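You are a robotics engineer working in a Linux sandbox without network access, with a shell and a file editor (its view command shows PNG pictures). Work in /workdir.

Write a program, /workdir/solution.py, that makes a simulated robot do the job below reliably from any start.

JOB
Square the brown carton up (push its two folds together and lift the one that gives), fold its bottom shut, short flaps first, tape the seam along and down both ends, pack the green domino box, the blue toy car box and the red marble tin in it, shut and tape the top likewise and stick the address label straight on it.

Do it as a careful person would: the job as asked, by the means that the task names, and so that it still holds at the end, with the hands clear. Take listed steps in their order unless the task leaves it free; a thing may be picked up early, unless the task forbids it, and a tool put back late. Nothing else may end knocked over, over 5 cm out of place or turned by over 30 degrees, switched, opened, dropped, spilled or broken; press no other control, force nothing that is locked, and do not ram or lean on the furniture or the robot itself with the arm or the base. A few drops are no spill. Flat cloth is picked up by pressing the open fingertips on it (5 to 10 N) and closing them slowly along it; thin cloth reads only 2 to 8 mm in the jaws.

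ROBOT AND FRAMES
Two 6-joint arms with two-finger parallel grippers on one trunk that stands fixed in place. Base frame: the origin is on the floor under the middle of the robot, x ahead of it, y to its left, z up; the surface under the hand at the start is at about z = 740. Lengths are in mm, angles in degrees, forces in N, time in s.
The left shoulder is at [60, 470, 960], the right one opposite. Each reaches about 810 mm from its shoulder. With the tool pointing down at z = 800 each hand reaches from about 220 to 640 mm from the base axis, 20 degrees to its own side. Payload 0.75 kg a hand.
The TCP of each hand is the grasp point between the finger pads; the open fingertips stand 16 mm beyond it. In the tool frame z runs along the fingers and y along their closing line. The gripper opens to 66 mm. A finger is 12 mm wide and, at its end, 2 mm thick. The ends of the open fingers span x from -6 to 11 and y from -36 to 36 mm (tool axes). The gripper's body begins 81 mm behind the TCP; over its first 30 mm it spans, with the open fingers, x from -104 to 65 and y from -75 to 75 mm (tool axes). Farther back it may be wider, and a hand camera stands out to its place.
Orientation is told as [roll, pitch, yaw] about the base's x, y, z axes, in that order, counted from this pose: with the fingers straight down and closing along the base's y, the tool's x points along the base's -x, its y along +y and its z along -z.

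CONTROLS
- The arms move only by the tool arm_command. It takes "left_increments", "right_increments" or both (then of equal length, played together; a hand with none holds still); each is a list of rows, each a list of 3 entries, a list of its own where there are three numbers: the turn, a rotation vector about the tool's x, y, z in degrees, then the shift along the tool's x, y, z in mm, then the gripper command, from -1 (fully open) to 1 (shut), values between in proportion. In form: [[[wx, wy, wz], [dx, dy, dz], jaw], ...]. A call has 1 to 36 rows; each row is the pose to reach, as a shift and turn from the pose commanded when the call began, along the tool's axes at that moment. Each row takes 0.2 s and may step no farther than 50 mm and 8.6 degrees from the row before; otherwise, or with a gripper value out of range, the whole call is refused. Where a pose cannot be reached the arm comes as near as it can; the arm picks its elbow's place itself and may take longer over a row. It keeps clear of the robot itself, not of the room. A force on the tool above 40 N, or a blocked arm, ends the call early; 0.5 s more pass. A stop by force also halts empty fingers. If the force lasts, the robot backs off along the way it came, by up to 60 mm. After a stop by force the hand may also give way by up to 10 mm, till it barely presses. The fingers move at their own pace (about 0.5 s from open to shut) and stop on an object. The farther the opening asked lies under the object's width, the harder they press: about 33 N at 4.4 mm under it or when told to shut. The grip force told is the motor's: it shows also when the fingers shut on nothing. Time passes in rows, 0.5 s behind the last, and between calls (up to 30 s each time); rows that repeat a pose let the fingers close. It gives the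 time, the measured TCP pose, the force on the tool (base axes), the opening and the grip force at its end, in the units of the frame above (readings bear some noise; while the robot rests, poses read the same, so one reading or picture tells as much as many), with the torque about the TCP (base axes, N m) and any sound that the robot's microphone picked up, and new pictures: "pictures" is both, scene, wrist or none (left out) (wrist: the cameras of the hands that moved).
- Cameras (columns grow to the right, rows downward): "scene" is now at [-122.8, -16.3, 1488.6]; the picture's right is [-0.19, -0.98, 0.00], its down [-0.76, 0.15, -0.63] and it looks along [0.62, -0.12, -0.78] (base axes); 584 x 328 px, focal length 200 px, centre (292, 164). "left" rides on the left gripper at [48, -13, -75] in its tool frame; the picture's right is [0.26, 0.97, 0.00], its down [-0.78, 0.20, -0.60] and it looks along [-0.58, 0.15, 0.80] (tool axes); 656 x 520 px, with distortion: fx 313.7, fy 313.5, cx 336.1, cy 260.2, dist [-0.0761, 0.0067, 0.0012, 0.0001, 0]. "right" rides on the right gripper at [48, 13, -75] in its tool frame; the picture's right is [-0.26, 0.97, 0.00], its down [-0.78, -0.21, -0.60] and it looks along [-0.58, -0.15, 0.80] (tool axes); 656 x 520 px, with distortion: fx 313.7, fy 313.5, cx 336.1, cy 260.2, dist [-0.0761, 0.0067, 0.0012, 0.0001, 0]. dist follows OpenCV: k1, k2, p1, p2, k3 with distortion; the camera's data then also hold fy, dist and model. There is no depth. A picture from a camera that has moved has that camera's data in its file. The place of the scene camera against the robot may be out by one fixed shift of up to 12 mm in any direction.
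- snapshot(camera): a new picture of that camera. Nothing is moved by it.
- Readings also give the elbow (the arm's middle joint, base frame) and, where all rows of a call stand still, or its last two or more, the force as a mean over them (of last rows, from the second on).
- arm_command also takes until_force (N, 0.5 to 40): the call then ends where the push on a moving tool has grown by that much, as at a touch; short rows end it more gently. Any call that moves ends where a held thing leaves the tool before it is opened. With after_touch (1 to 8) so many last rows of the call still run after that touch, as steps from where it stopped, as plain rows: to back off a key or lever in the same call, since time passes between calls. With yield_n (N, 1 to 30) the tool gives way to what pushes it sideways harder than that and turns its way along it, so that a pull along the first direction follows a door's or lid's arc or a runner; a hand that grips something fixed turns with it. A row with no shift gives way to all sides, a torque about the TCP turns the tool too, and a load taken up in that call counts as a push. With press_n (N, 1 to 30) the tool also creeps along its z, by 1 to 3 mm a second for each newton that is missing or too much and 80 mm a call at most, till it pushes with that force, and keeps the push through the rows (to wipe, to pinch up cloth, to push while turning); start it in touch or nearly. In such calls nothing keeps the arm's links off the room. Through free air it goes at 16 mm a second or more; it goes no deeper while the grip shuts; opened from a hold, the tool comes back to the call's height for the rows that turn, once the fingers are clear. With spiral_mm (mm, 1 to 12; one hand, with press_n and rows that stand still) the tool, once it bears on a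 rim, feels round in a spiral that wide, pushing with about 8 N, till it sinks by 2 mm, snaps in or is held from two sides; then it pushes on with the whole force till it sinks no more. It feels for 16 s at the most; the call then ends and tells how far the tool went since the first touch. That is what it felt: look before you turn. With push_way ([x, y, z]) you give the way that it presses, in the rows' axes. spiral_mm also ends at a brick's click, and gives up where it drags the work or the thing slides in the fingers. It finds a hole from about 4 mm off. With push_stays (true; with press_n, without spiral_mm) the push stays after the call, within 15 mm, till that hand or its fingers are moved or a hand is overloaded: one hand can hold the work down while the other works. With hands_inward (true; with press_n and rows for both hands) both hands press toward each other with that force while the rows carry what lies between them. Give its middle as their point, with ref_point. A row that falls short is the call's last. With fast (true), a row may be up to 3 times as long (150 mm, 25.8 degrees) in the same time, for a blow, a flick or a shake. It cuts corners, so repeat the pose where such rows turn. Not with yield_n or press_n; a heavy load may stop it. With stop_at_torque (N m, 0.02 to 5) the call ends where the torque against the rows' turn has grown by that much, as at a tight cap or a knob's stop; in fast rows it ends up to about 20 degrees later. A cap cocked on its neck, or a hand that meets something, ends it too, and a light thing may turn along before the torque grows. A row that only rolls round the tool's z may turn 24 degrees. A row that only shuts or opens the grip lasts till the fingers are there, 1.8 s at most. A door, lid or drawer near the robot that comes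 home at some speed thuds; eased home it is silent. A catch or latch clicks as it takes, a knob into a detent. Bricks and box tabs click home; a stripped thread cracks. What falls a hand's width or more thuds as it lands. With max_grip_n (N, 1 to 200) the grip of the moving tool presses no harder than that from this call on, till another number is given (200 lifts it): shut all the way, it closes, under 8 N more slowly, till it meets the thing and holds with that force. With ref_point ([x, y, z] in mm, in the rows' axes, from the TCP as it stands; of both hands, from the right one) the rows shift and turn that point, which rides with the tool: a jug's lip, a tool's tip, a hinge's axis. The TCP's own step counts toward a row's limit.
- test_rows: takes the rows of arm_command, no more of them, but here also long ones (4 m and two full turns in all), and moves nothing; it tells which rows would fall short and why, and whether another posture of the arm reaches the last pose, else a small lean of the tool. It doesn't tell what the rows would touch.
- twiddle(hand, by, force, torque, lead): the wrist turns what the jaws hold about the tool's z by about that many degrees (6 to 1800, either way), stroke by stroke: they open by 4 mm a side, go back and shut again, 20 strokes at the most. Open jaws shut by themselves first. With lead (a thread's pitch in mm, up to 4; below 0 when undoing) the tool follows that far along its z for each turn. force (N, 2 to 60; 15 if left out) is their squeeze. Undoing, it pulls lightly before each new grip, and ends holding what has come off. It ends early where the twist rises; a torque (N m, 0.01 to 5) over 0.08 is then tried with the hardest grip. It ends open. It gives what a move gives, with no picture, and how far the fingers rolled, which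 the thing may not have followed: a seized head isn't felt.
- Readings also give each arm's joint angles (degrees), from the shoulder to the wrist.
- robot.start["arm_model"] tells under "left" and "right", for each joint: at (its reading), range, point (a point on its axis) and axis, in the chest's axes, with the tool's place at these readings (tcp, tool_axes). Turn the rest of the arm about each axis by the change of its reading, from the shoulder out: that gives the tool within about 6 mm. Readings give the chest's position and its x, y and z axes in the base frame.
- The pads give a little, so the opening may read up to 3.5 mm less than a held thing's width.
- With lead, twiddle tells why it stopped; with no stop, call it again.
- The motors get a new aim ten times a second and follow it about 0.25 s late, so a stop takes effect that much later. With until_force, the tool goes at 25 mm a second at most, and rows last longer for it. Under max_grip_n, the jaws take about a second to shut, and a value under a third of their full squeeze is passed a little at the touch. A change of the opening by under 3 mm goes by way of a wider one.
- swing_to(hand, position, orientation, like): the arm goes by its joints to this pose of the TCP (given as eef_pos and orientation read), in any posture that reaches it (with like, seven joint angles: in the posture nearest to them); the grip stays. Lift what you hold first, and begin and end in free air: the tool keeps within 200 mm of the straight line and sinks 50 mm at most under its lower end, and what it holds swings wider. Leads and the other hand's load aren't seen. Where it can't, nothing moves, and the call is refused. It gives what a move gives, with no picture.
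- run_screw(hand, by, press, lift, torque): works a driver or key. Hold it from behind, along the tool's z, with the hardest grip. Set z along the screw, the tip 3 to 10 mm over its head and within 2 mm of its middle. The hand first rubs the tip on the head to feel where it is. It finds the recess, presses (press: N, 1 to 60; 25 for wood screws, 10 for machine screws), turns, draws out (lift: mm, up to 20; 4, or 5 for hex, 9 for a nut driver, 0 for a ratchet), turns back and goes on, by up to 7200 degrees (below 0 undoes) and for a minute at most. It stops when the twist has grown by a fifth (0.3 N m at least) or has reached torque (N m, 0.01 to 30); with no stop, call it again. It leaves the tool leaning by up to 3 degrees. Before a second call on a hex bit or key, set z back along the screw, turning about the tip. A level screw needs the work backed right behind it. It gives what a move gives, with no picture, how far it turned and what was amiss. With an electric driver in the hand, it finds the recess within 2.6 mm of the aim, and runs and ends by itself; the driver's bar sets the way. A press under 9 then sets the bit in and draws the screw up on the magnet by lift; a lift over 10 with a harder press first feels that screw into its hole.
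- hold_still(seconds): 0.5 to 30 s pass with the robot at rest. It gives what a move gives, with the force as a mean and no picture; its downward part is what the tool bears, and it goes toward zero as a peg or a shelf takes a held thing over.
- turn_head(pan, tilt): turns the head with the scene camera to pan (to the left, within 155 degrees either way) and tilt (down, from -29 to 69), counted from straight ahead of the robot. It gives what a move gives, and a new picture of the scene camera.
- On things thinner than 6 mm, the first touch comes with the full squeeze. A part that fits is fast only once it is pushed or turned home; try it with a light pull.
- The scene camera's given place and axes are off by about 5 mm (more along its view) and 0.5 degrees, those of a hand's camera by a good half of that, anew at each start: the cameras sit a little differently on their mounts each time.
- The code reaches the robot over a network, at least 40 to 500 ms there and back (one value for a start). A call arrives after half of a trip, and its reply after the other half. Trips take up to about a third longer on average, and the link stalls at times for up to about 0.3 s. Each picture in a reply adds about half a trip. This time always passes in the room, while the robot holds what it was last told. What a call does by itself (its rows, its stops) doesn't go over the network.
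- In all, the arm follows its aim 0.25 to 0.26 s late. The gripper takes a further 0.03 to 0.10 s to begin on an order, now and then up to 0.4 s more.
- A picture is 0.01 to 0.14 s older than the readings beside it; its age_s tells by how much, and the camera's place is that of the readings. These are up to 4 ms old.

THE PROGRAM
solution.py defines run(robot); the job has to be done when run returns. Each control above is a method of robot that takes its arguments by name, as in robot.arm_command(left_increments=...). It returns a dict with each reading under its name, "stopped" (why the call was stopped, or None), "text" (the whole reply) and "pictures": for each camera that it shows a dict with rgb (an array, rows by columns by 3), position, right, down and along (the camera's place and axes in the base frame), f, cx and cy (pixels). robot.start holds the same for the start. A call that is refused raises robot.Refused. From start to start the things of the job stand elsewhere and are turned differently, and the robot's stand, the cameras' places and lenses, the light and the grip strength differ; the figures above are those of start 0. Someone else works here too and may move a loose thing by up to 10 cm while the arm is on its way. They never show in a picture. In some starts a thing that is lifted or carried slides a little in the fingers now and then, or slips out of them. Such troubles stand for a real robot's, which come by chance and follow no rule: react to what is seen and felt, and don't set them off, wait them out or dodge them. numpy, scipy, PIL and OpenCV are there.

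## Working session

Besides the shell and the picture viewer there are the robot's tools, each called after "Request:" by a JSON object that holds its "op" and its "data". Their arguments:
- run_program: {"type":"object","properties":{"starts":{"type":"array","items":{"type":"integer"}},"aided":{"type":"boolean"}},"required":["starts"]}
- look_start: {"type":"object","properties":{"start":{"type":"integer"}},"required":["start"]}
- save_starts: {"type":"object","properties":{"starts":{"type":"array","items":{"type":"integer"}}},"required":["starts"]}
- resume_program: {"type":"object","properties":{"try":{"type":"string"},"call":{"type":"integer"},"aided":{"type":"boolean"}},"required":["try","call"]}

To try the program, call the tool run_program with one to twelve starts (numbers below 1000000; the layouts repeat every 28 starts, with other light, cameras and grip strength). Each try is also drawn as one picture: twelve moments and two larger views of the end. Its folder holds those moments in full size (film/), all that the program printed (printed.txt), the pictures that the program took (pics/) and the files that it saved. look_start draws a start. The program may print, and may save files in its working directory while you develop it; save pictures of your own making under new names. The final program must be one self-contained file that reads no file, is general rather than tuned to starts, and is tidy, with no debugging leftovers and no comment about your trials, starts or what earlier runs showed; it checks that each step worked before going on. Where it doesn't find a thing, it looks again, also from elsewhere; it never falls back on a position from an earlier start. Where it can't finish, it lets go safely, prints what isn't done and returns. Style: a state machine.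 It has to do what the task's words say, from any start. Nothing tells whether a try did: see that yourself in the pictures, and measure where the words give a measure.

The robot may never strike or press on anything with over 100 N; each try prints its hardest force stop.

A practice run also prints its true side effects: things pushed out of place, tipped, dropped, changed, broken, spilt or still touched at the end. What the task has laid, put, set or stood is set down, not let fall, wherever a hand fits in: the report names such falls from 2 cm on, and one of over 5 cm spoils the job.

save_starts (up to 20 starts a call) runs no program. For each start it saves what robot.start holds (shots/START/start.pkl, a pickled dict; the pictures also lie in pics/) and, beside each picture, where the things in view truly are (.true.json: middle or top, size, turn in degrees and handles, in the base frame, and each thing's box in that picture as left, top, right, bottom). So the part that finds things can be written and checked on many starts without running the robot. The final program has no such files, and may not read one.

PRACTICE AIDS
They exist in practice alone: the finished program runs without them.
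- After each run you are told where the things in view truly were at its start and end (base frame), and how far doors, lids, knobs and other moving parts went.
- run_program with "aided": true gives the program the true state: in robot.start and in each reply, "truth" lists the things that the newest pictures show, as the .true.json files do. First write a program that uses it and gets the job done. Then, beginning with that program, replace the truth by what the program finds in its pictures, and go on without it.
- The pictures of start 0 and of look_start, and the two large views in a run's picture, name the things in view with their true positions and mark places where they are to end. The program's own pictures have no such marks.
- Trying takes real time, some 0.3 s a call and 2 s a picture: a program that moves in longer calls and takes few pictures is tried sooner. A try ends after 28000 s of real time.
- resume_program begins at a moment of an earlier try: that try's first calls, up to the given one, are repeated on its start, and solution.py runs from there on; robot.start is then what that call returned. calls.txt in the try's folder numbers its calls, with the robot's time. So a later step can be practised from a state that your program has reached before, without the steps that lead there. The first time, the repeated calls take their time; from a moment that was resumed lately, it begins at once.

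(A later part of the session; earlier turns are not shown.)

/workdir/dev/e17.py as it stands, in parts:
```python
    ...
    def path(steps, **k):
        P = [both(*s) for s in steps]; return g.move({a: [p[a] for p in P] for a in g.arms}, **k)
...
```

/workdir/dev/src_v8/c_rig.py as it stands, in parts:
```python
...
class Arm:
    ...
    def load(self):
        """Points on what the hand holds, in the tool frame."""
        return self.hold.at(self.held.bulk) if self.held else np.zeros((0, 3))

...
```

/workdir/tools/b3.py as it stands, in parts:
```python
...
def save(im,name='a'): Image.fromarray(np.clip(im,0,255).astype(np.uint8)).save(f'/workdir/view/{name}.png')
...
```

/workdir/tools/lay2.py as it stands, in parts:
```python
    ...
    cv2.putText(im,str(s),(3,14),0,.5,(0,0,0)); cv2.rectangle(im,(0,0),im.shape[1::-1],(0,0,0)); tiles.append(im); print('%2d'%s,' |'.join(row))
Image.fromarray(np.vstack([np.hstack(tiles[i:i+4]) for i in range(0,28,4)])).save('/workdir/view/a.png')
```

Request:
{"op": "run_program", "data": {"starts": [100,101,102,103,104,105,106,107,108,109,110,111]}}

```text
start 100: the program ran to its end; ended at 1883 s after 785 calls; force stops 0; side effects: none; picture: runs/088_start100/film.png
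truly, at the start (base frame, mm): brown carton middle [505.0, -45.0, 742.0], turned -90.0 degrees; green domino box middle [483.0, 148.0, 758.0], turned -149.0 degrees; brown carton inside top [460.0, -45.0, 828.0], turned -90.0 degrees; blue toy car box middle [445.0, 292.0, 760.0], turned 25.0 degrees; red marble tin middle [356.0, -436.0, 766.0], turned 28.0 degrees; address label middle [623.0, 190.0, 815.0], turned -90.0 degrees; brown carton front bottom flap middle [411.0, -45.0, 742.0], turned to 0.0 degrees (shut 90.0, open 0.0); brown carton back bottom flap middle [411.0, -215.0, 752.0], turned to 0.0 degrees (shut 90.0, open 0.0); brown carton left bottom flap middle [415.0, -10.0, 749.0], turned to 0.0 degrees (shut 90.0, open 0.0); brown carton back wall middle [505.0, -215.0, 752.0], turned to 178.0 degrees (shut 90.0, open 0.0); brown carton left wall middle [505.0, -10.0, 749.0], turned to 2.0 degrees (shut 90.0, open 0.0); label feeder middle [656.0, 190.0, 777.0], turned -90.0 degrees; brown carton left top flap middle [595.0, -10.0, 749.0], turned to 0.0 degrees (shut 90.0, open 0.0); brown carton front top flap middle [599.0, -45.0, 742.0], turned to 0.0 degrees (shut 90.0, open 0.0); brown carton back top flap middle [599.0, -215.0, 752.0], turned to 0.0 degrees (shut 90.0, open 0.0)
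truly, at the end (base frame, mm): brown carton middle [356.0, -144.0, 792.0], turned 141.0 degrees; address label middle [390.0, -99.0, 845.0], turned -129.0 degrees; red tape gun middle [599.0, -466.0, 769.0], turned 10.0 degrees; brown carton left top flap middle [473.0, -126.0, 839.0], turned to 89.9 degrees (shut 90.0, open 0.0); brown carton left wall middle [506.0, -154.0, 792.0], turned to 90.3 degrees (shut 90.0, open 0.0); brown carton front top flap middle [383.0, -111.0, 843.0], turned to 90.2 degrees (shut 90.0, open 0.0)
truly, parts that move: brown carton front bottom flap turns from 90 (shut) to 0 (open) degrees: 0 at the start, 0 to 90.6 on the way, 90.2 at the end; brown carton back bottom flap turns from 90 (shut) to 0 (open) degrees: 0 at the start, 0 to 90.4 on the way, 90 at the end; brown carton left bottom flap turns from 90 (shut) to 0 (open) degrees: 0 at the start, 0 to 149.8 on the way, 89.8 at the end; brown carton back wall turns from 90 (shut) to 0 (open) degrees: 178 at the start, 45 to 178 on the way, 89.7 at the end; brown carton left wall turns from 90 (shut) to 0 (open) degrees: 2 at the start, 2 to 135 on the way, 90.3 at the end; brown carton left top flap turns from 90 (shut) to 0 (open) degrees: 0 at the start, 0 to 156 on the way, 89.9 at the end; brown carton front top flap turns from 90 (shut) to 0 (open) degrees: 0 at the start, -0.6 to 90.3 on the way, 90.2 at the end; brown carton back top flap turns from 90 (shut) to 0 (open) degrees: 0 at the start, -4.2 to 90.3 on the way, 90 at the end

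start 101: the program ran to its end; ended at 1421 s after 508 calls; force stops 0; side effects: none; picture: runs/088_start101/film.png
truly, at the start (base frame, mm): brown carton middle [455.0, -45.0, 742.0], turned -90.0 degrees; green domino box middle [387.0, 144.0, 758.0], turned -4.0 degrees; brown carton inside top [410.0, -45.0, 828.0], turned -90.0 degrees; blue toy car box middle [458.0, 235.0, 760.0], turned -162.0 degrees; red marble tin middle [307.0, -471.0, 766.0], turned 158.0 degrees; address label middle [573.0, 190.0, 815.0], turned -90.0 degrees; brown carton back bottom flap middle [361.0, -215.0, 752.0], turned to 0.0 degrees (shut 90.0, open 0.0); brown carton back wall middle [455.0, -215.0, 752.0], turned to 178.0 degrees (shut 90.0, open 0.0); brown carton front bottom flap middle [361.0, -45.0, 742.0], turned to 0.0 degrees (shut 90.0, open 0.0); brown carton back top flap middle [549.0, -215.0, 752.0], turned to 0.0 degrees (shut 90.0, open 0.0); brown carton left bottom flap middle [365.0, -10.0, 749.0], turned to 0.0 degrees (shut 90.0, open 0.0); brown carton left wall middle [455.0, -10.0, 749.0], turned to 2.0 degrees (shut 90.0, open 0.0); brown carton left top flap middle [545.0, -10.0, 749.0], turned to 0.0 degrees (shut 90.0, open 0.0); label feeder middle [606.0, 190.0, 777.0], turned -90.0 degrees; red tape gun middle [519.0, -466.0, 769.0], turned 10.0 degrees
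truly, at the end (base frame, mm): brown carton middle [339.0, -148.0, 792.0], turned 140.0 degrees; address label middle [374.0, -99.0, 845.0], turned -129.0 degrees; red tape gun middle [522.0, -459.0, 769.0], turned 17.0 degrees; brown carton left top flap middle [453.0, -131.0, 837.0], turned to 92.7 degrees (shut 90.0, open 0.0); brown carton left wall middle [487.0, -158.0, 792.0], turned to 89.0 degrees (shut 90.0, open 0.0); brown carton front top flap middle [366.0, -114.0, 843.0], turned to 90.2 degrees (shut 90.0, open 0.0); label feeder middle [606.0, 190.0, 777.0], turned -90.0 degrees
truly, parts that move: brown carton back bottom flap turns from 90 (shut) to 0 (open) degrees: 0 at the start, 0 to 90.6 on the way, 90 at the end; brown carton back wall turns from 90 (shut) to 0 (open) degrees: 178 at the start, 45 to 178 on the way, 91 at the end; brown carton front bottom flap turns from 90 (shut) to 0 (open) degrees: 0 at the start, 0 to 90.7 on the way, 90.2 at the end; brown carton back top flap turns from 90 (shut) to 0 (open) degrees: 0 at the start, -2.8 to 90.3 on the way, 90 at the end; brown carton left bottom flap turns from 90 (shut) to 0 (open) degrees: 0 at the start, 0 to 153.2 on the way, 89.8 at the end; brown carton left wall turns from 90 (shut) to 0 (open) degrees: 2 at the start, 2 to 135 on the way, 89 at the end; brown carton left top flap turns from 90 (shut) to 0 (open) degrees: 0 at the start, 0 to 160.9 on the way, 92.7 at the end; brown carton front top flap turns from 90 (shut) to 0 (open) degrees: 0 at the start, -0.7 to 90.4 on the way, 90.2 at the end

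start 102: the program ran to its end; ended at 1119 s after 493 calls; force stops 0; side effects: none; picture: runs/088_start102/film.png
truly, at the start (base frame, mm): brown carton middle [505.0, -45.0, 742.0], turned -90.0 degrees; green domino box middle [450.0, 150.0, 758.0], turned -3.0 degrees; brown carton inside top [460.0, -45.0, 828.0], turned -90.0 degrees; blue toy car box middle [414.0, 320.0, 760.0], turned 101.0 degrees; red marble tin middle [410.0, -420.0, 766.0], turned -90.0 degrees; address label middle [623.0, 190.0, 815.0], turned -90.0 degrees; brown carton left bottom flap middle [415.0, -10.0, 749.0], turned to 0.0 degrees (shut 90.0, open 0.0); brown carton front bottom flap middle [411.0, -45.0, 742.0], turned to 0.0 degrees (shut 90.0, open 0.0); brown carton back bottom flap middle [411.0, -215.0, 752.0], turned to 0.0 degrees (shut 90.0, open 0.0); brown carton left wall middle [505.0, -10.0, 749.0], turned to 2.0 degrees (shut 90.0, open 0.0); brown carton back wall middle [505.0, -215.0, 752.0], turned to 178.0 degrees (shut 90.0, open 0.0); label feeder middle [656.0, 190.0, 777.0], turned -90.0 degrees; brown carton left top flap middle [595.0, -10.0, 749.0], turned to 0.0 degrees (shut 90.0, open 0.0)
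truly, at the end (base frame, mm): brown carton middle [349.0, -146.0, 792.0], turned 139.0 degrees; address label middle [384.0, -100.0, 845.0], turned -131.0 degrees; red tape gun middle [571.0, -465.0, 769.0], turned 11.0 degrees; brown carton left top flap middle [464.0, -132.0, 839.0], turned to 90.0 degrees (shut 90.0, open 0.0); brown carton left wall middle [497.0, -160.0, 792.0], turned to 88.7 degrees (shut 90.0, open 0.0); brown carton front top flap middle [378.0, -114.0, 843.0], turned to 90.2 degrees (shut 90.0, open 0.0)
truly, parts that move: brown carton left bottom flap turns from 90 (shut) to 0 (open) degrees: 0 at the start, 0 to 157.2 on the way, 89.8 at the end; brown carton front bottom flap turns from 90 (shut) to 0 (open) degrees: 0 at the start, 0 to 90.7 on the way, 90.2 at the end; brown carton back bottom flap turns from 90 (shut) to 0 (open) degrees: 0 at the start, 0 to 90.5 on the way, 90 at the end; brown carton left wall turns from 90 (shut) to 0 (open) degrees: 2 at the start, 2 to 135 on the way, 88.7 at the end; brown carton back wall turns from 90 (shut) to 0 (open) degrees: 178 at the start, 45 to 178 on the way, 91.3 at the end; brown carton left top flap turns from 90 (shut) to 0 (open) degrees: 0 at the start, 0 to 162.8 on the way, 90 at the end; brown carton back top flap turns from 90 (shut) to 0 (open) degrees: 0 at the start, -2.8 to 90.3 on the way, 90 at the end; brown carton front top flap turns from 90 (shut) to 0 (open) degrees: 0 at the start, -0.6 to 90.3 on the way, 90.2 at the end

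start 103: the program ran to its end; ended at 1136 s after 482 calls; force stops 0; side effects: none; picture: runs/088_start103/film.png
truly, at the start (base frame, mm): brown carton middle [479.0, -52.0, 742.0], turned -90.0 degrees; green domino box middle [459.0, 188.0, 758.0], turned 26.0 degrees; brown carton inside top [434.0, -51.0, 828.0], turned -90.0 degrees; blue toy car box middle [559.0, 314.0, 760.0], turned 18.0 degrees; red marble tin middle [385.0, -421.0, 766.0], turned -101.0 degrees; address label middle [586.0, 173.0, 815.0], turned -95.0 degrees; brown carton front bottom flap middle [385.0, -51.0, 742.0], turned to 0.0 degrees (shut 90.0, open 0.0); brown carton back bottom flap middle [385.0, -221.0, 752.0], turned to 0.0 degrees (shut 90.0, open 0.0); brown carton left bottom flap middle [389.0, -16.0, 749.0], turned to 0.0 degrees (shut 90.0, open 0.0); brown carton back wall middle [478.0, -221.0, 752.0], turned to 178.0 degrees (shut 90.0, open 0.0); brown carton left wall middle [479.0, -16.0, 749.0], turned to 2.0 degrees (shut 90.0, open 0.0); brown carton front top flap middle [573.0, -52.0, 742.0], turned to 0.0 degrees (shut 90.0, open 0.0); brown carton left top flap middle [569.0, -17.0, 749.0], turned to 0.0 degrees (shut 90.0, open 0.0); brown carton back top flap middle [572.0, -222.0, 752.0], turned to 0.0 degrees (shut 90.0, open 0.0); label feeder middle [619.0, 171.0, 777.0], turned -95.0 degrees
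truly, at the end (base frame, mm): brown carton middle [353.0, -150.0, 792.0], turned 139.0 degrees; address label middle [387.0, -101.0, 845.0], turned -130.0 degrees; red tape gun middle [577.0, -439.0, 769.0], turned 29.0 degrees; brown carton left top flap middle [467.0, -134.0, 839.0], turned to 90.5 degrees (shut 90.0, open 0.0); brown carton left wall middle [500.0, -161.0, 792.0], turned to 88.0 degrees (shut 90.0, open 0.0); brown carton front top flap middle [382.0, -117.0, 843.0], turned to 90.2 degrees (shut 90.0, open 0.0)
truly, parts that move: brown carton front bottom flap turns from 90 (shut) to 0 (open) degrees: 0 at the start, 0 to 90.5 on the way, 90.1 at the end; brown carton back bottom flap turns from 90 (shut) to 0 (open) degrees: 0 at the start, 0 to 90.4 on the way, 90 at the end; brown carton left bottom flap turns from 90 (shut) to 0 (open) degrees: 0 at the start, 0 to 149.5 on the way, 89.8 at the end; brown carton back wall turns from 90 (shut) to 0 (open) degrees: 178 at the start, 45 to 178 on the way, 92 at the end; brown carton left wall turns from 90 (shut) to 0 (open) degrees: 2 at the start, 2 to 135 on the way, 88 at the end; brown carton front top flap turns from 90 (shut) to 0 (open) degrees: 0 at the start, -3.6 to 90.3 on the way, 90.2 at the end; brown carton left top flap turns from 90 (shut) to 0 (open) degrees: 0 at the start, 0 to 160.1 on the way, 90.5 at the end; brown carton back top flap turns from 90 (shut) to 0 (open) degrees: 0 at the start, -5.5 to 90.3 on the way, 90 at the end

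start 104: the program ran to its end; ended at 1134 s after 484 calls; force stops 0; side effects: none; picture: runs/088_start104/film.png
truly, at the start (base frame, mm): brown carton middle [455.0, -45.0, 742.0], turned -90.0 degrees; green domino box middle [445.0, 175.0, 758.0], turned 86.0 degrees; brown carton inside top [410.0, -45.0, 828.0], turned -90.0 degrees; blue toy car box middle [400.0, 340.0, 760.0], turned -144.0 degrees; red marble tin middle [360.0, -420.0, 766.0], turned -90.0 degrees; address label middle [573.0, 190.0, 815.0], turned -90.0 degrees; brown carton left bottom flap middle [365.0, -10.0, 749.0], turned to 0.0 degrees (shut 90.0, open 0.0); brown carton front bottom flap middle [361.0, -45.0, 742.0], turned to 0.0 degrees (shut 90.0, open 0.0); brown carton left wall middle [455.0, -10.0, 749.0], turned to 2.0 degrees (shut 90.0, open 0.0); brown carton back bottom flap middle [361.0, -215.0, 752.0], turned to 0.0 degrees (shut 90.0, open 0.0); brown carton back wall middle [455.0, -215.0, 752.0], turned to 178.0 degrees (shut 90.0, open 0.0); brown carton left top flap middle [545.0, -10.0, 749.0], turned to 0.0 degrees (shut 90.0, open 0.0); label feeder middle [606.0, 190.0, 777.0], turned -90.0 degrees; brown carton front top flap middle [549.0, -45.0, 742.0], turned to 0.0 degrees (shut 90.0, open 0.0); brown carton back top flap middle [549.0, -215.0, 752.0], turned to 0.0 degrees (shut 90.0, open 0.0)
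truly, at the end (base frame, mm): brown carton middle [331.0, -140.0, 792.0], turned 139.0 degrees; address label middle [368.0, -95.0, 845.0], turned -131.0 degrees; red tape gun middle [525.0, -467.0, 769.0], turned 12.0 degrees; brown carton left top flap middle [448.0, -126.0, 839.0], turned to 90.0 degrees (shut 90.0, open 0.0); brown carton left wall middle [480.0, -155.0, 792.0], turned to 89.9 degrees (shut 90.0, open 0.0); label feeder middle [606.0, 190.0, 777.0], turned -90.0 degrees; brown carton front top flap middle [360.0, -108.0, 843.0], turned to 90.2 degrees (shut 90.0, open 0.0)
truly, parts that move: brown carton left bottom flap turns from 90 (shut) to 0 (open) degrees: 0 at the start, 0 to 154.8 on the way, 89.8 at the end; brown carton front bottom flap turns from 90 (shut) to 0 (open) degrees: 0 at the start, 0 to 91 on the way, 90.3 at the end; brown carton left wall turns from 90 (shut) to 0 (open) degrees: 2 at the start, 2 to 135 on the way, 89.9 at the end; brown carton back bottom flap turns from 90 (shut) to 0 (open) degrees: 0 at the start, 0 to 91 on the way, 90 at the end; brown carton back wall turns from 90 (shut) to 0 (open) degrees: 178 at the start, 45 to 178 on the way, 90.1 at the end; brown carton left top flap turns from 90 (shut) to 0 (open) degrees: 0 at the start, 0 to 160.1 on the way, 90 at the end; brown carton front top flap turns from 90 (shut) to 0 (open) degrees: 0 at the start, -0.7 to 90.4 on the way, 90.2 at the end; brown carton back top flap turns from 90 (shut) to 0 (open) degrees: 0 at the start, -3 to 90.3 on the way, 90 at the end

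start 105: the program ran to its end; ended at 1145 s after 480 calls; force stops 0; side effects: none; picture: runs/088_start105/film.png
truly, at the start (base frame, mm): green domino box middle [450.0, 150.0, 758.0], turned -3.0 degrees; brown carton inside top [460.0, -45.0, 828.0], turned -90.0 degrees; blue toy car box middle [546.0, 323.0, 760.0], turned -94.0 degrees; red marble tin middle [410.0, -420.0, 766.0], turned -90.0 degrees; address label middle [623.0, 190.0, 815.0], turned -90.0 degrees; brown carton back bottom flap middle [411.0, -215.0, 752.0], turned to 0.0 degrees (shut 90.0, open 0.0); brown carton back wall middle [505.0, -215.0, 752.0], turned to 178.0 degrees (shut 90.0, open 0.0); brown carton front bottom flap middle [411.0, -45.0, 742.0], turned to 0.0 degrees (shut 90.0, open 0.0); brown carton left bottom flap middle [415.0, -10.0, 749.0], turned to 0.0 degrees (shut 90.0, open 0.0); brown carton left wall middle [505.0, -10.0, 749.0], turned to 2.0 degrees (shut 90.0, open 0.0); brown carton back top flap middle [599.0, -215.0, 752.0], turned to 0.0 degrees (shut 90.0, open 0.0); brown carton front top flap middle [599.0, -45.0, 742.0], turned to 0.0 degrees (shut 90.0, open 0.0); brown carton left top flap middle [595.0, -10.0, 749.0], turned to 0.0 degrees (shut 90.0, open 0.0); red tape gun middle [569.0, -466.0, 769.0], turned 10.0 degrees
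truly, at the end (base frame, mm): brown carton middle [348.0, -149.0, 792.0], turned 140.0 degrees; address label middle [382.0, -103.0, 845.0], turned -130.0 degrees; red tape gun middle [569.0, -466.0, 769.0], turned 10.0 degrees; brown carton left top flap middle [464.0, -134.0, 839.0], turned to 90.0 degrees (shut 90.0, open 0.0); brown carton left wall middle [497.0, -162.0, 792.0], turned to 90.0 degrees (shut 90.0, open 0.0); brown carton front top flap middle [376.0, -116.0, 843.0], turned to 90.2 degrees (shut 90.0, open 0.0)
truly, parts that move: brown carton back bottom flap turns from 90 (shut) to 0 (open) degrees: 0 at the start, 0 to 90.9 on the way, 90.1 at the end; brown carton back wall turns from 90 (shut) to 0 (open) degrees: 178 at the start, 45 to 178 on the way, 90 at the end; brown carton front bottom flap turns from 90 (shut) to 0 (open) degrees: 0 at the start, 0 to 90.9 on the way, 90.3 at the end; brown carton left bottom flap turns from 90 (shut) to 0 (open) degrees: 0 at the start, 0 to 147.9 on the way, 89.8 at the end; brown carton left wall turns from 90 (shut) to 0 (open) degrees: 2 at the start, 2 to 135 on the way, 90 at the end; brown carton back top flap turns from 90 (shut) to 0 (open) degrees: 0 at the start, -5.1 to 90.3 on the way, 90 at the end; brown carton front top flap turns from 90 (shut) to 0 (open) degrees: 0 at the start, 0 to 90.3 on the way, 90.2 at the end; brown carton left top flap turns from 90 (shut) to 0 (open) degrees: 0 at the start, 0 to 162.9 on the way, 90 at the end

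start 106: the program ran to its end; ended at 1127 s after 488 calls; force stops 0; side effects: none; picture: runs/088_start106/film.png
truly, at the start (base frame, mm): brown carton middle [395.0, -69.0, 742.0], turned -68.0 degrees; green domino box middle [337.0, 212.0, 758.0], turned 74.0 degrees; brown carton inside top [354.0, -86.0, 828.0], turned -68.0 degrees; blue toy car box middle [405.0, 358.0, 760.0], turned 138.0 degrees; red marble tin middle [311.0, -384.0, 766.0], turned -68.0 degrees; address label middle [530.0, 257.0, 815.0], turned -104.0 degrees; brown carton back bottom flap middle [373.0, -262.0, 752.0], turned to 0.0 degrees (shut 90.0, open 0.0); brown carton back wall middle [460.0, -226.0, 752.0], turned to 178.0 degrees (shut 90.0, open 0.0); brown carton front bottom flap middle [308.0, -105.0, 742.0], turned to 0.0 degrees (shut 90.0, open 0.0); brown carton left bottom flap middle [298.0, -71.0, 749.0], turned to 0.0 degrees (shut 90.0, open 0.0); brown carton left wall middle [381.0, -36.0, 749.0], turned to 2.0 degrees (shut 90.0, open 0.0); brown carton back top flap middle [546.0, -190.0, 752.0], turned to 0.0 degrees (shut 90.0, open 0.0); brown carton front top flap middle [482.0, -33.0, 742.0], turned to 0.0 degrees (shut 90.0, open 0.0); brown carton left top flap middle [465.0, -2.0, 749.0], turned to 0.0 degrees (shut 90.0, open 0.0); label feeder middle [562.0, 249.0, 777.0], turned -104.0 degrees; red tape gun middle [551.0, -433.0, 769.0], turned 2.0 degrees
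truly, at the end (base frame, mm): brown carton middle [328.0, -141.0, 792.0], turned 140.0 degrees; address label middle [364.0, -95.0, 845.0], turned -130.0 degrees; red tape gun middle [563.0, -430.0, 769.0], turned 8.0 degrees; label feeder middle [562.0, 249.0, 777.0], turned -104.0 degrees; brown carton left top flap middle [445.0, -126.0, 839.0], turned to 90.0 degrees (shut 90.0, open 0.0); brown carton left wall middle [477.0, -154.0, 792.0], turned to 90.4 degrees (shut 90.0, open 0.0); brown carton front top flap middle [356.0, -108.0, 843.0], turned to 90.2 degrees (shut 90.0, open 0.0)
truly, parts that move: brown carton back bottom flap turns from 90 (shut) to 0 (open) degrees: 0 at the start, 0 to 90.7 on the way, 90 at the end; brown carton back wall turns from 90 (shut) to 0 (open) degrees: 178 at the start, 45 to 178 on the way, 89.6 at the end; brown carton front bottom flap turns from 90 (shut) to 0 (open) degrees: 0 at the start, 0 to 90.9 on the way, 90.3 at the end; brown carton left bottom flap turns from 90 (shut) to 0 (open) degrees: 0 at the start, 0 to 155.3 on the way, 89.8 at the end; brown carton left wall turns from 90 (shut) to 0 (open) degrees: 2 at the start, 2 to 135 on the way, 90.4 at the end; brown carton back top flap turns from 90 (shut) to 0 (open) degrees: 0 at the start, -3.7 to 90.3 on the way, 90 at the end; brown carton front top flap turns from 90 (shut) to 0 (open) degrees: 0 at the start, 0 to 90.3 on the way, 90.2 at the end; brown carton left top flap turns from 90 (shut) to 0 (open) degrees: 0 at the start, 0 to 157.5 on the way, 90 at the end

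start 107: the program ran to its end; ended at 1249 s after 494 calls; force stops 0; side effects: none; picture: runs/088_start107/film.png
truly, at the start (base frame, mm): brown carton middle [456.0, -55.0, 742.0], turned -96.0 degrees; green domino box middle [400.0, 150.0, 758.0], turned -3.0 degrees; brown carton inside top [411.0, -50.0, 828.0], turned -96.0 degrees; blue toy car box middle [379.0, 333.0, 760.0], turned 67.0 degrees; red marble tin middle [360.0, -420.0, 766.0], turned -90.0 degrees; address label middle [573.0, 190.0, 815.0], turned -90.0 degrees; brown carton left bottom flap middle [370.0, -10.0, 749.0], turned to 0.0 degrees (shut 90.0, open 0.0); brown carton front bottom flap middle [362.0, -45.0, 742.0], turned to 0.0 degrees (shut 90.0, open 0.0); brown carton back bottom flap middle [344.0, -214.0, 752.0], turned to 0.0 degrees (shut 90.0, open 0.0); brown carton left wall middle [459.0, -20.0, 749.0], turned to 2.0 degrees (shut 90.0, open 0.0); brown carton back wall middle [437.0, -224.0, 752.0], turned to 178.0 degrees (shut 90.0, open 0.0); label feeder middle [606.0, 190.0, 777.0], turned -90.0 degrees; brown carton left top flap middle [549.0, -30.0, 749.0], turned to 0.0 degrees (shut 90.0, open 0.0); brown carton back top flap middle [530.0, -234.0, 752.0], turned to 0.0 degrees (shut 90.0, open 0.0); brown carton front top flap middle [549.0, -66.0, 742.0], turned to 0.0 degrees (shut 90.0, open 0.0)
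truly, at the end (base frame, mm): brown carton middle [323.0, -145.0, 792.0], turned 139.0 degrees; address label middle [358.0, -99.0, 845.0], turned -131.0 degrees; red tape gun middle [523.0, -465.0, 769.0], turned 10.0 degrees; brown carton left top flap middle [439.0, -131.0, 837.0], turned to 93.1 degrees (shut 90.0, open 0.0); brown carton left wall middle [472.0, -159.0, 792.0], turned to 89.5 degrees (shut 90.0, open 0.0); brown carton front top flap middle [351.0, -112.0, 843.0], turned to 90.2 degrees (shut 90.0, open 0.0); label feeder middle [606.0, 190.0, 777.0], turned -90.0 degrees
truly, parts that move: brown carton left bottom flap turns from 90 (shut) to 0 (open) degrees: 0 at the start, 0 to 159.2 on the way, 89.8 at the end; brown carton front bottom flap turns from 90 (shut) to 0 (open) degrees: 0 at the start, 0 to 91 on the way, 90.3 at the end; brown carton back bottom flap turns from 90 (shut) to 0 (open) degrees: 0 at the start, 0 to 90.9 on the way, 90 at the end; brown carton left wall turns from 90 (shut) to 0 (open) degrees: 2 at the start, 2 to 135 on the way, 89.5 at the end; brown carton back wall turns from 90 (shut) to 0 (open) degrees: 178 at the start, 45 to 178 on the way, 90.5 at the end; brown carton left top flap turns from 90 (shut) to 0 (open) degrees: 0 at the start, 0 to 161.8 on the way, 93.1 at the end; brown carton back top flap turns from 90 (shut) to 0 (open) degrees: 0 at the start, -1.8 to 90.3 on the way, 90 at the end; brown carton front top flap turns from 90 (shut) to 0 (open) degrees: 0 at the start, -0.8 to 90.5 on the way, 90.2 at the end

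start 108: the program ran to its end; ended at 1224 s after 496 calls; force stops 0; side effects: none; picture: runs/088_start108/film.png
truly, at the start (base frame, mm): brown carton middle [410.0, -173.0, 742.0], turned -78.0 degrees; green domino box middle [337.0, 189.0, 758.0], turned 91.0 degrees; brown carton inside top [366.0, -182.0, 828.0], turned -78.0 degrees; blue toy car box middle [245.0, 227.0, 760.0], turned -74.0 degrees; red marble tin middle [249.0, -373.0, 766.0], turned -83.0 degrees; address label middle [481.0, 166.0, 815.0], turned -106.0 degrees; label feeder middle [513.0, 156.0, 777.0], turned -106.0 degrees; brown carton left top flap middle [491.0, -121.0, 749.0], turned to 0.0 degrees (shut 90.0, open 0.0); brown carton left wall middle [403.0, -139.0, 749.0], turned to 2.0 degrees (shut 90.0, open 0.0); brown carton left bottom flap middle [315.0, -157.0, 749.0], turned to 0.0 degrees (shut 90.0, open 0.0); brown carton back bottom flap middle [352.0, -358.0, 752.0], turned to 0.0 degrees (shut 90.0, open 0.0); brown carton front bottom flap middle [318.0, -192.0, 742.0], turned to 0.0 degrees (shut 90.0, open 0.0); brown carton front top flap middle [502.0, -154.0, 742.0], turned to 0.0 degrees (shut 90.0, open 0.0); brown carton back wall middle [444.0, -340.0, 752.0], turned to 178.0 degrees (shut 90.0, open 0.0); brown carton back top flap middle [536.0, -321.0, 752.0], turned to 0.0 degrees (shut 90.0, open 0.0)
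truly, at the end (base frame, mm): brown carton middle [331.0, -143.0, 792.0], turned 139.0 degrees; address label middle [369.0, -97.0, 845.0], turned -130.0 degrees; red tape gun middle [515.0, -512.0, 769.0], turned -1.0 degrees; brown carton left top flap middle [447.0, -128.0, 839.0], turned to 90.0 degrees (shut 90.0, open 0.0); brown carton left wall middle [480.0, -156.0, 792.0], turned to 89.9 degrees (shut 90.0, open 0.0); brown carton front top flap middle [359.0, -110.0, 843.0], turned to 90.2 degrees (shut 90.0, open 0.0); label feeder middle [513.0, 156.0, 777.0], turned -106.0 degrees
truly, parts that move: brown carton left top flap turns from 90 (shut) to 0 (open) degrees: 0 at the start, 0 to 157.9 on the way, 90 at the end; brown carton left wall turns from 90 (shut) to 0 (open) degrees: 2 at the start, 2 to 135 on the way, 89.9 at the end; brown carton left bottom flap turns from 90 (shut) to 0 (open) degrees: 0 at the start, 0 to 152.4 on the way, 89.8 at the end; brown carton back bottom flap turns from 90 (shut) to 0 (open) degrees: 0 at the start, 0 to 90.6 on the way, 90 at the end; brown carton front bottom flap turns from 90 (shut) to 0 (open) degrees: 0 at the start, 0 to 90.8 on the way, 90.2 at the end; brown carton front top flap turns from 90 (shut) to 0 (open) degrees: 0 at the start, -0.4 to 90.3 on the way, 90.2 at the end; brown carton back wall turns from 90 (shut) to 0 (open) degrees: 178 at the start, 45 to 178 on the way, 90.1 at the end; brown carton back top flap turns from 90 (shut) to 0 (open) degrees: 0 at the start, -3 to 90.3 on the way, 90 at the end

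start 109: the program ran to its end; ended at 1188 s after 505 calls; force stops 0; side effects: none; picture: runs/088_start109/film.png
truly, at the start (base frame, mm): brown carton middle [505.0, -45.0, 742.0], turned -90.0 degrees; green domino box middle [492.0, 203.0, 758.0], turned 16.0 degrees; brown carton inside top [460.0, -45.0, 828.0], turned -90.0 degrees; blue toy car box middle [572.0, 318.0, 760.0], turned 139.0 degrees; red marble tin middle [410.0, -420.0, 766.0], turned -90.0 degrees; address label middle [623.0, 190.0, 815.0], turned -90.0 degrees; brown carton back bottom flap middle [411.0, -215.0, 752.0], turned to 0.0 degrees (shut 90.0, open 0.0); brown carton front bottom flap middle [411.0, -45.0, 742.0], turned to 0.0 degrees (shut 90.0, open 0.0); brown carton left bottom flap middle [415.0, -10.0, 749.0], turned to 0.0 degrees (shut 90.0, open 0.0); brown carton back wall middle [505.0, -215.0, 752.0], turned to 178.0 degrees (shut 90.0, open 0.0); brown carton left wall middle [505.0, -10.0, 749.0], turned to 2.0 degrees (shut 90.0, open 0.0); label feeder middle [656.0, 190.0, 777.0], turned -90.0 degrees; brown carton back top flap middle [599.0, -215.0, 752.0], turned to 0.0 degrees (shut 90.0, open 0.0); brown carton front top flap middle [599.0, -45.0, 742.0], turned to 0.0 degrees (shut 90.0, open 0.0); brown carton left top flap middle [595.0, -10.0, 749.0], turned to 0.0 degrees (shut 90.0, open 0.0)
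truly, at the end (base frame, mm): brown carton middle [348.0, -147.0, 792.0], turned 138.0 degrees; address label middle [386.0, -102.0, 845.0], turned -131.0 degrees; red tape gun middle [572.0, -460.0, 769.0], turned 12.0 degrees; brown carton left top flap middle [464.0, -134.0, 837.0], turned to 92.7 degrees (shut 90.0, open 0.0); brown carton left wall middle [497.0, -163.0, 792.0], turned to 89.6 degrees (shut 90.0, open 0.0); brown carton front top flap middle [377.0, -115.0, 843.0], turned to 90.3 degrees (shut 90.0, open 0.0); label feeder middle [656.0, 190.0, 777.0], turned -90.0 degrees
truly, parts that move: brown carton back bottom flap turns from 90 (shut) to 0 (open) degrees: 0 at the start, 0 to 91.1 on the way, 90.1 at the end; brown carton front bottom flap turns from 90 (shut) to 0 (open) degrees: 0 at the start, 0 to 91.4 on the way, 90.3 at the end; brown carton left bottom flap turns from 90 (shut) to 0 (open) degrees: 0 at the start, 0 to 163 on the way, 89.8 at the end; brown carton back wall turns from 90 (shut) to 0 (open) degrees: 178 at the start, 45 to 178 on the way, 90.4 at the end; brown carton left wall turns from 90 (shut) to 0 (open) degrees: 2 at the start, 2 to 135 on the way, 89.6 at the end; brown carton back top flap turns from 90 (shut) to 0 (open) degrees: 0 at the start, -3.6 to 90.3 on the way, 90 at the end; brown carton front top flap turns from 90 (shut) to 0 (open) degrees: 0 at the start, -1.5 to 90.5 on the way, 90.3 at the end; brown carton left top flap turns from 90 (shut) to 0 (open) degrees: 0 at the start, -0.4 to 164.1 on the way, 92.7 at the end
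fold_bottom_ends: a short flap does not go right in

start 110: the program ran to its end; ended at 1149 s after 489 calls; force stops 0; side effects: none; picture: runs/088_start110/film.png
truly, at the start (base frame, mm): green domino box middle [504.0, 132.0, 758.0], turned -176.0 degrees; brown carton inside top [460.0, -45.0, 828.0], turned -90.0 degrees; blue toy car box middle [551.0, 321.0, 760.0], turned -130.0 degrees; red marble tin middle [410.0, -420.0, 766.0], turned -90.0 degrees; address label middle [623.0, 190.0, 815.0], turned -90.0 degrees; brown carton back bottom flap middle [411.0, -215.0, 752.0], turned to 0.0 degrees (shut 90.0, open 0.0); brown carton back wall middle [505.0, -215.0, 752.0], turned to 178.0 degrees (shut 90.0, open 0.0); brown carton front bottom flap middle [411.0, -45.0, 742.0], turned to 0.0 degrees (shut 90.0, open 0.0); brown carton left bottom flap middle [415.0, -10.0, 749.0], turned to 0.0 degrees (shut 90.0, open 0.0); brown carton back top flap middle [599.0, -215.0, 752.0], turned to 0.0 degrees (shut 90.0, open 0.0); brown carton left wall middle [505.0, -10.0, 749.0], turned to 2.0 degrees (shut 90.0, open 0.0); brown carton front top flap middle [599.0, -45.0, 742.0], turned to 0.0 degrees (shut 90.0, open 0.0); brown carton left top flap middle [595.0, -10.0, 749.0], turned to 0.0 degrees (shut 90.0, open 0.0); red tape gun middle [569.0, -466.0, 769.0], turned 10.0 degrees
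truly, at the end (base frame, mm): brown carton middle [352.0, -144.0, 792.0], turned 139.0 degrees; address label middle [386.0, -96.0, 845.0], turned -130.0 degrees; red tape gun middle [568.0, -468.0, 769.0], turned 10.0 degrees; brown carton left top flap middle [465.0, -129.0, 839.0], turned to 90.1 degrees (shut 90.0, open 0.0); brown carton left wall middle [499.0, -156.0, 792.0], turned to 88.1 degrees (shut 90.0, open 0.0); brown carton front top flap middle [380.0, -112.0, 843.0], turned to 90.2 degrees (shut 90.0, open 0.0)
truly, parts that move: brown carton back bottom flap turns from 90 (shut) to 0 (open) degrees: 0 at the start, 0 to 90.6 on the way, 90 at the end; brown carton back wall turns from 90 (shut) to 0 (open) degrees: 178 at the start, 45 to 178 on the way, 91.9 at the end; brown carton front bottom flap turns from 90 (shut) to 0 (open) degrees: 0 at the start, 0 to 90.6 on the way, 90.2 at the end; brown carton left bottom flap turns from 90 (shut) to 0 (open) degrees: 0 at the start, 0 to 152.9 on the way, 89.8 at the end; brown carton back top flap turns from 90 (shut) to 0 (open) degrees: 0 at the start, -3.8 to 90.3 on the way, 90 at the end; brown carton left wall turns from 90 (shut) to 0 (open) degrees: 2 at the start, 2 to 135 on the way, 88.1 at the end; brown carton front top flap turns from 90 (shut) to 0 (open) degrees: 0 at the start, -3.6 to 90.3 on the way, 90.2 at the end; brown carton left top flap turns from 90 (shut) to 0 (open) degrees: 0 at the start, 0 to 161.5 on the way, 90.1 at the end

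start 111: the program ran to its end; ended at 1198 s after 483 calls; force stops 0; side effects: none; picture: runs/088_start111/film.png
truly, at the start (base frame, mm): green domino box middle [513.0, 105.0, 758.0], turned -180.0 degrees; brown carton inside top [454.0, -112.0, 828.0], turned -92.0 degrees; blue toy car box middle [533.0, 242.0, 760.0], turned 91.0 degrees; red marble tin middle [353.0, -465.0, 766.0], turned -23.0 degrees; address label middle [623.0, 140.0, 815.0], turned -90.0 degrees; brown carton back wall middle [492.0, -283.0, 752.0], turned to 178.0 degrees (shut 90.0, open 0.0); brown carton back bottom flap middle [399.0, -280.0, 752.0], turned to 0.0 degrees (shut 90.0, open 0.0); brown carton back top flap middle [586.0, -287.0, 752.0], turned to 0.0 degrees (shut 90.0, open 0.0); red tape gun middle [569.0, -516.0, 769.0], turned 10.0 degrees; brown carton front bottom flap middle [405.0, -110.0, 742.0], turned to 0.0 degrees (shut 90.0, open 0.0); brown carton left wall middle [500.0, -78.0, 749.0], turned to 2.0 degrees (shut 90.0, open 0.0); brown carton front top flap middle [592.0, -117.0, 742.0], turned to 0.0 degrees (shut 90.0, open 0.0); brown carton left bottom flap middle [410.0, -75.0, 749.0], turned to 0.0 degrees (shut 90.0, open 0.0); brown carton left top flap middle [590.0, -82.0, 749.0], turned to 0.0 degrees (shut 90.0, open 0.0)
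truly, at the end (base frame, mm): brown carton middle [354.0, -144.0, 792.0], turned 139.0 degrees; address label middle [389.0, -97.0, 845.0], turned -130.0 degrees; red tape gun middle [575.0, -514.0, 769.0], turned 11.0 degrees; brown carton left top flap middle [469.0, -129.0, 839.0], turned to 90.5 degrees (shut 90.0, open 0.0); brown carton left wall middle [502.0, -157.0, 792.0], turned to 89.0 degrees (shut 90.0, open 0.0); brown carton front top flap middle [382.0, -111.0, 843.0], turned to 90.2 degrees (shut 90.0, open 0.0)
truly, parts that move: brown carton back wall turns from 90 (shut) to 0 (open) degrees: 178 at the start, 45 to 178 on the way, 91 at the end; brown carton back bottom flap turns from 90 (shut) to 0 (open) degrees: 0 at the start, 0 to 90.5 on the way, 90 at the end; brown carton back top flap turns from 90 (shut) to 0 (open) degrees: 0 at the start, -2.5 to 90.3 on the way, 90 at the end; brown carton front bottom flap turns from 90 (shut) to 0 (open) degrees: 0 at the start, 0 to 90.7 on the way, 90.2 at the end; brown carton left wall turns from 90 (shut) to 0 (open) degrees: 2 at the start, 2 to 135 on the way, 89 at the end; brown carton front top flap turns from 90 (shut) to 0 (open) degrees: 0 at the start, -0.2 to 90.3 on the way, 90.2 at the end; brown carton left bottom flap turns from 90 (shut) to 0 (open) degrees: 0 at the start, 0 to 151.1 on the way, 89.8 at the end; brown carton left top flap turns from 90 (shut) to 0 (open) degrees: 0 at the start, 0 to 157.9 on the way, 90.5 at the end
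```

```bash
cd /workdir; ls runs/088_start100 runs/088_start100/film | head -30; ls runs/088_start100/pics | tail -8; head -5 runs/088_start100/calls.txt; cat runs/088_start100/printed.txt; cat runs/088_start100/pics/$(ls runs/088_start100/pics | grep json | tail -1) | head -c 700; cat tools/tv.py; grep -n "def sheet" -A10 tools/b3.py
```

```text
runs/088_start100:
calls.txt
film
film.png
pics
printed.txt
solution.py

runs/088_start100/film:
00_0s.png
01_141s.png
02_223s.png
03_469s.png
04_732s.png
05_947s.png
06_1174s.png
07_1348s.png
08_1413s.png
09_1587s.png
10_1686s.png
11_1883s.png
787_right.json
787_right.png
789_left.json
789_left.png
800_scene.json
800_scene.png
821_right.json
821_right.png
1 2.3 s arm_command
2 3.2 s swing_to
3 6.1 s arm_command
4 7.0 s swing_to
5 7.2 s snapshot
{"position": [396.3, -113.0, 1110.9], "right": [0.8594, 0.4974, 0.1183], "down": [0.4669, -0.8579, 0.2146], "along": [0.2082, -0.1291, -0.9696], "f": 313.7, "cx": 336.1, "cy": 260.2, "fy": 313.5, "dist": [-0.0761, 0.0067, 0.0012, 0.0001, 0], "model": "radial", "age_s": 0.021}exec(open('/workdir/tools/b3.py').read())
def alltapes(r):
    R=Run(r); ns=sorted(n for n,p in R.pics.items() if 'check_tape' in p['where']); out=[]
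    while ns:
        a=ns.pop(0); b=ns.pop(0) if ns and ns[0]-a<=4 else a
        out.append(cv2.putText(unfolded(R,a,b),'%s %d'%(r,a),(330,20),0,.6,(0,0,0),2))
    return out
run=sys.argv[1]; starts=sys.argv[2:] or sorted((d.split('start')[-1] for d in glob.glob('/workdir/runs/%s_start*'%run)),key=int)
sheet([i for s in starts for i in alltapes(run+'/'+s)],2,.75)
9:def sheet(ims,cols,sc=1,name='a'):
10-    ims=[cv2.resize(np.asarray(i,np.uint8),None,fx=sc,fy=sc,interpolation=cv2.INTER_AREA) for i in ims]; h=max(i.shape[0] for i in ims); w=max(i.shape[1] for i in ims)
11-    W=np.zeros((h*((len(ims)+cols-1)//cols),w*cols,3),np.uint8)
12-    for k,i in enumerate(ims): W[k//cols*h:k//cols*h+i.shape[0],k%cols*w:k%cols*w+i.shape[1]]=i
13-    save(W,name)
14-def classes(c):
15-    C=c.colours; im=np.zeros(c.rgb.shape)+70*C['lit'][...,None]
16-    for k,col in (('brown',(200,160,90)),('orange',(255,110,0)),('red',(255,0,60)),('green',(0,220,0)),('blue',(0,80,255)),('yellow',(255,255,0)),('white',(255,255,255))): im+=(V(*col)-im)*C[k][...,None]
17-    return (im*(.3+.7*c.clear[...,None])).astype(np.uint8)
18-def seg(im,cam,a,b,col=(0,255,255),S=1):
19-    P=np.linspace(a,b,12); P=P[cam.pose.local(P)[:,2]>20]
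```

```bash
cd /workdir && python3 - <<'E'
import glob,json,os,numpy as np
for s in (102,100):
  out=[]
  for f in sorted(glob.glob('runs/088_start%d/pics/*.json'%s)):
    if 'true' in f: continue
    d=json.load(open(f)); b=os.path.basename(f)[:-5]
    if 'right' in b and int(b.split('_')[0])>150: out.append('%s(%d,%d,%d|%.1f)'%(b.split('_')[0],*d['position'],d['along'][2]))
  print(s,' '.join(out))
E
```

```text
102 182(329,-296,1203|-0.6) 195(335,-286,1194|-0.6) 198(511,-480,1008|-0.8) 209(433,-77,1141|-0.9) 212(513,-482,1005|-0.9) 216(510,-494,908|-1.0) 267(325,-295,1157|-0.8) 270(198,8,1075|-0.6) 273(540,-241,1079|-0.6) 291(330,-297,1162|-0.6) 321(332,-296,1162|-0.6) 354(332,-296,1164|-0.6) 357(350,-439,1002|-0.8) 360(392,-406,907|-0.9) 366(357,-12,1099|-1.0) 378(393,-61,1073|-0.9) 382(330,-302,1161|-0.6) 414(326,-300,1151|-0.6) 417(512,-483,1008|-0.8) 427(425,-95,1056|-0.9) 429(512,-482,1004|-0.9) 433(513,-494,906|-1.0) 483(323,-306,1116|-0.7) 486(200,12,990|-0.6) 488(521,-264,992|-0.6) 524(386,-115,1098|-0.9)
100 163(322,-294,1213|-0.8) 178(325,-311,1210|-0.6) 190(323,-307,1196|-0.6) 193(504,-490,1015|-0.9) 203(431,-83,1151|-0.9) 206(509,-485,1012|-0.9) 210(524,-501,913|-1.0) 266(312,-303,1172|-0.8) 269(192,14,1078|-0.6) 271(505,-485,1015|-0.9) 281(430,-85,1150|-0.9) 283(511,-483,1014|-0.9) 289(528,-501,913|-1.0) 342(313,-305,1172|-0.8) 345(189,12,1080|-0.6) 347(508,-487,1015|-0.9) 359(428,-88,1154|-0.9) 361(516,-481,1014|-0.9) 366(533,-500,914|-1.0) 419(312,-307,1173|-0.8) 422(191,10,1079|-0.6) 424(517,-483,1016|-0.9) 434(428,-90,1152|-0.9) 436(520,-479,1016|-0.9) 441(539,-500,914|-1.0) 496(310,-309,1171|-0.8) 499(189,9,1079|-0.6) 501(523,-275,1079|-0.6) 517(325,-309,1166|-0.6) 548(330,-312,1167|-0.6) 578(329,-312,1168|-0.6) 581(292,-456,1012|-0.9) 585(350,-418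,911|-1.0) 591(363,-17,1106|-1.0) 603(397,-58,1085|-0.9) 607(328,-310,1169|-0.6) 637(332,-313,1156|-0.6) 640(520,-489,1016|-0.9) 650(441,-89,1068|-0.9) 652(527,-478,1015|-0.9) 656(544,-499,913|-1.0) 706(326,-308,1130|-0.7) 709(201,6,995|-0.6) 711(536,-276,999|-0.6) 713(524,-485,1017|-0.9) 723(439,-90,1066|-0.9) 725(533,-478,1014|-0.9) 728(548,-498,914|-1.0) 782(325,-308,1130|-0.7) 785(200,2,994|-0.6) 787(534,-275,996|-0.6) 821(396,-113,1110|-1.0)
```

```bash
cd /workdir && cat > tools/fv.py <<'E'
"""fv.py RUN [all] [starts]: the pictures of the checks in a run of the plain file"""
import glob,json,os,sys,numpy as np,cv2
from PIL import Image
run=sys.argv[1]; every='all' in sys.argv; starts=[a for a in sys.argv[2:] if a!='all'] or sorted((d.split('start')[-1] for d in glob.glob('/workdir/runs/%s_start*'%run)),key=int)
rows=[]
for s in starts:
    P=[]
    for f in sorted(glob.glob('/workdir/runs/%s_start%s/pics/*_right.json'%(run,s)),key=lambda f:int(os.path.basename(f).split('_')[0])):
        d=json.load(open(f)); n=int(os.path.basename(f).split('_')[0]); x,y,z=d['position']; a=d['along']
        if n<150: continue
        k='near' if x<260 and y>-70 and a[2]>-.8 else 'far' if x>470 and -340<y<-170 and a[2]>-.8 else 'down' if a[2]<-.93 and y>-200 and 280<x<460 and z>1040 else None
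        if k: P.append((k+('' if k=='down' else 'B' if z>1040 else 'T'),n,f[:-4]+'png',d))
    last=lambda k,before=1e9:([p for p in P if p[0]==k and p[1]<before] or [None])[-1]
    firstT=min([p[1] for p in P if p[0]=='nearT'] or [1e9])
    packed=[p for p in P if p[0]=='down' and p[1]<firstT and np.hypot(*(np.array(p[3]['position'][:2])))>0 and p[3]['along'][2]<-.95]
    print(s,*['%s%d'%(p[0],p[1]) for p in P])
    ims=[]
    for p in ([p for p in P if p[0]!='down'] if every else [last('nearB'),last('farB'),(packed or [None])[-1],last('nearT'),last('farT'),last('down')]):
        im=np.zeros((520,656,3),np.uint8) if p is None else np.array(Image.open(p[2]).convert('RGB'))
        im=(255*(im/max(np.percentile(im,99),60)).clip(0,1)**.8).astype(np.uint8)
        c=im[0:400,128:528].copy() if not every else im[0:420,88:568].copy()
        ims.append(cv2.putText(c,'%s %s%d'%(s,*p[:2]) if p else s,(5,28),0,.9,(255,255,255),2))
    rows+=ims
cols=4 if every else 6; sc=.75 if every else .58
rows+=[0*rows[0]]*(-len(rows)%cols)
W=np.vstack([np.hstack(rows[i:i+cols]) for i in range(0,len(rows),cols)])
Image.fromarray(cv2.resize(W,None,fx=sc,fy=sc,interpolation=cv2.INTER_AREA)).save('/workdir/view/a.png')
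E
python3 tools/fv.py 088 all 100
```

```text
100 down203 nearB269 down281 nearB345 down359 nearB422 down434 nearB499 farB501 down591 down603 down650 nearT709 farT711 down723 nearT785 farT787 down821
```

View /workdir/view/a.png

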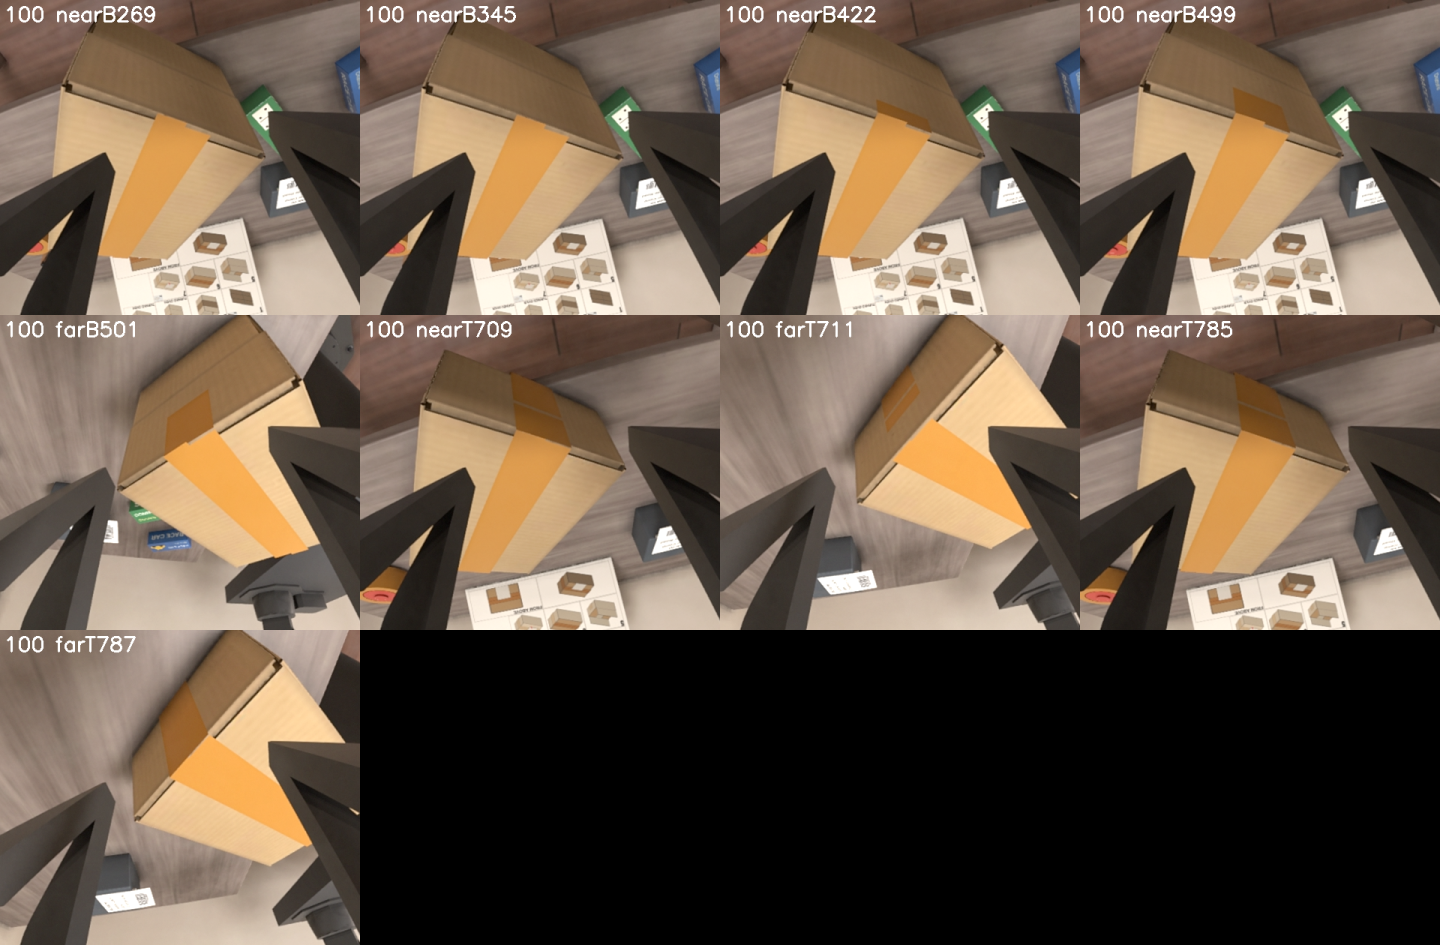

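```bash
cd /workdir && python3 tools/fv.py 088 100 101 102 103 104 105 && cp view/a.png view/b.png && python3 tools/fv.py 088 106 107 108 109 110 111
```

```text
100 down203 nearB269 down281 nearB345 down359 nearB422 down434 nearB499 farB501 down591 down603 down650 nearT709 farT711 down723 nearT785 farT787 down821
101 down204 nearB273 farB275 down383 down395 down447 nearT510 farT512 down546
102 down209 nearB270 farB273 down366 down378 down427 nearT486 farT488 down524
103 down200 nearB263 farB265 down355 down367 down417 nearT478 farT480 down513
104 down197 nearB263 farB265 down357 down372 down422 nearT484 farT486 down516
105 down197 nearB262 farB264 down357 down369 down420 nearT479 farT481 down512
106 down197 nearB259 farB261 down361 down373 down425 nearT488 farT490 down524
107 down209 nearB270 farB272 down367 down379 down428 nearT490 farT492 down528
108 down197 nearB261 farB263 down367 down379 down427 nearT492 farT494 down528
109 down219 nearB282 farB284 down374 down386 down437 nearT501 farT503 down537
110 down211 nearB274 farB276 down370 down382 down431 nearT490 farT492 down522
111 down184 nearB249 farB252 down353 down368 down422 nearT483 farT485 down516
```

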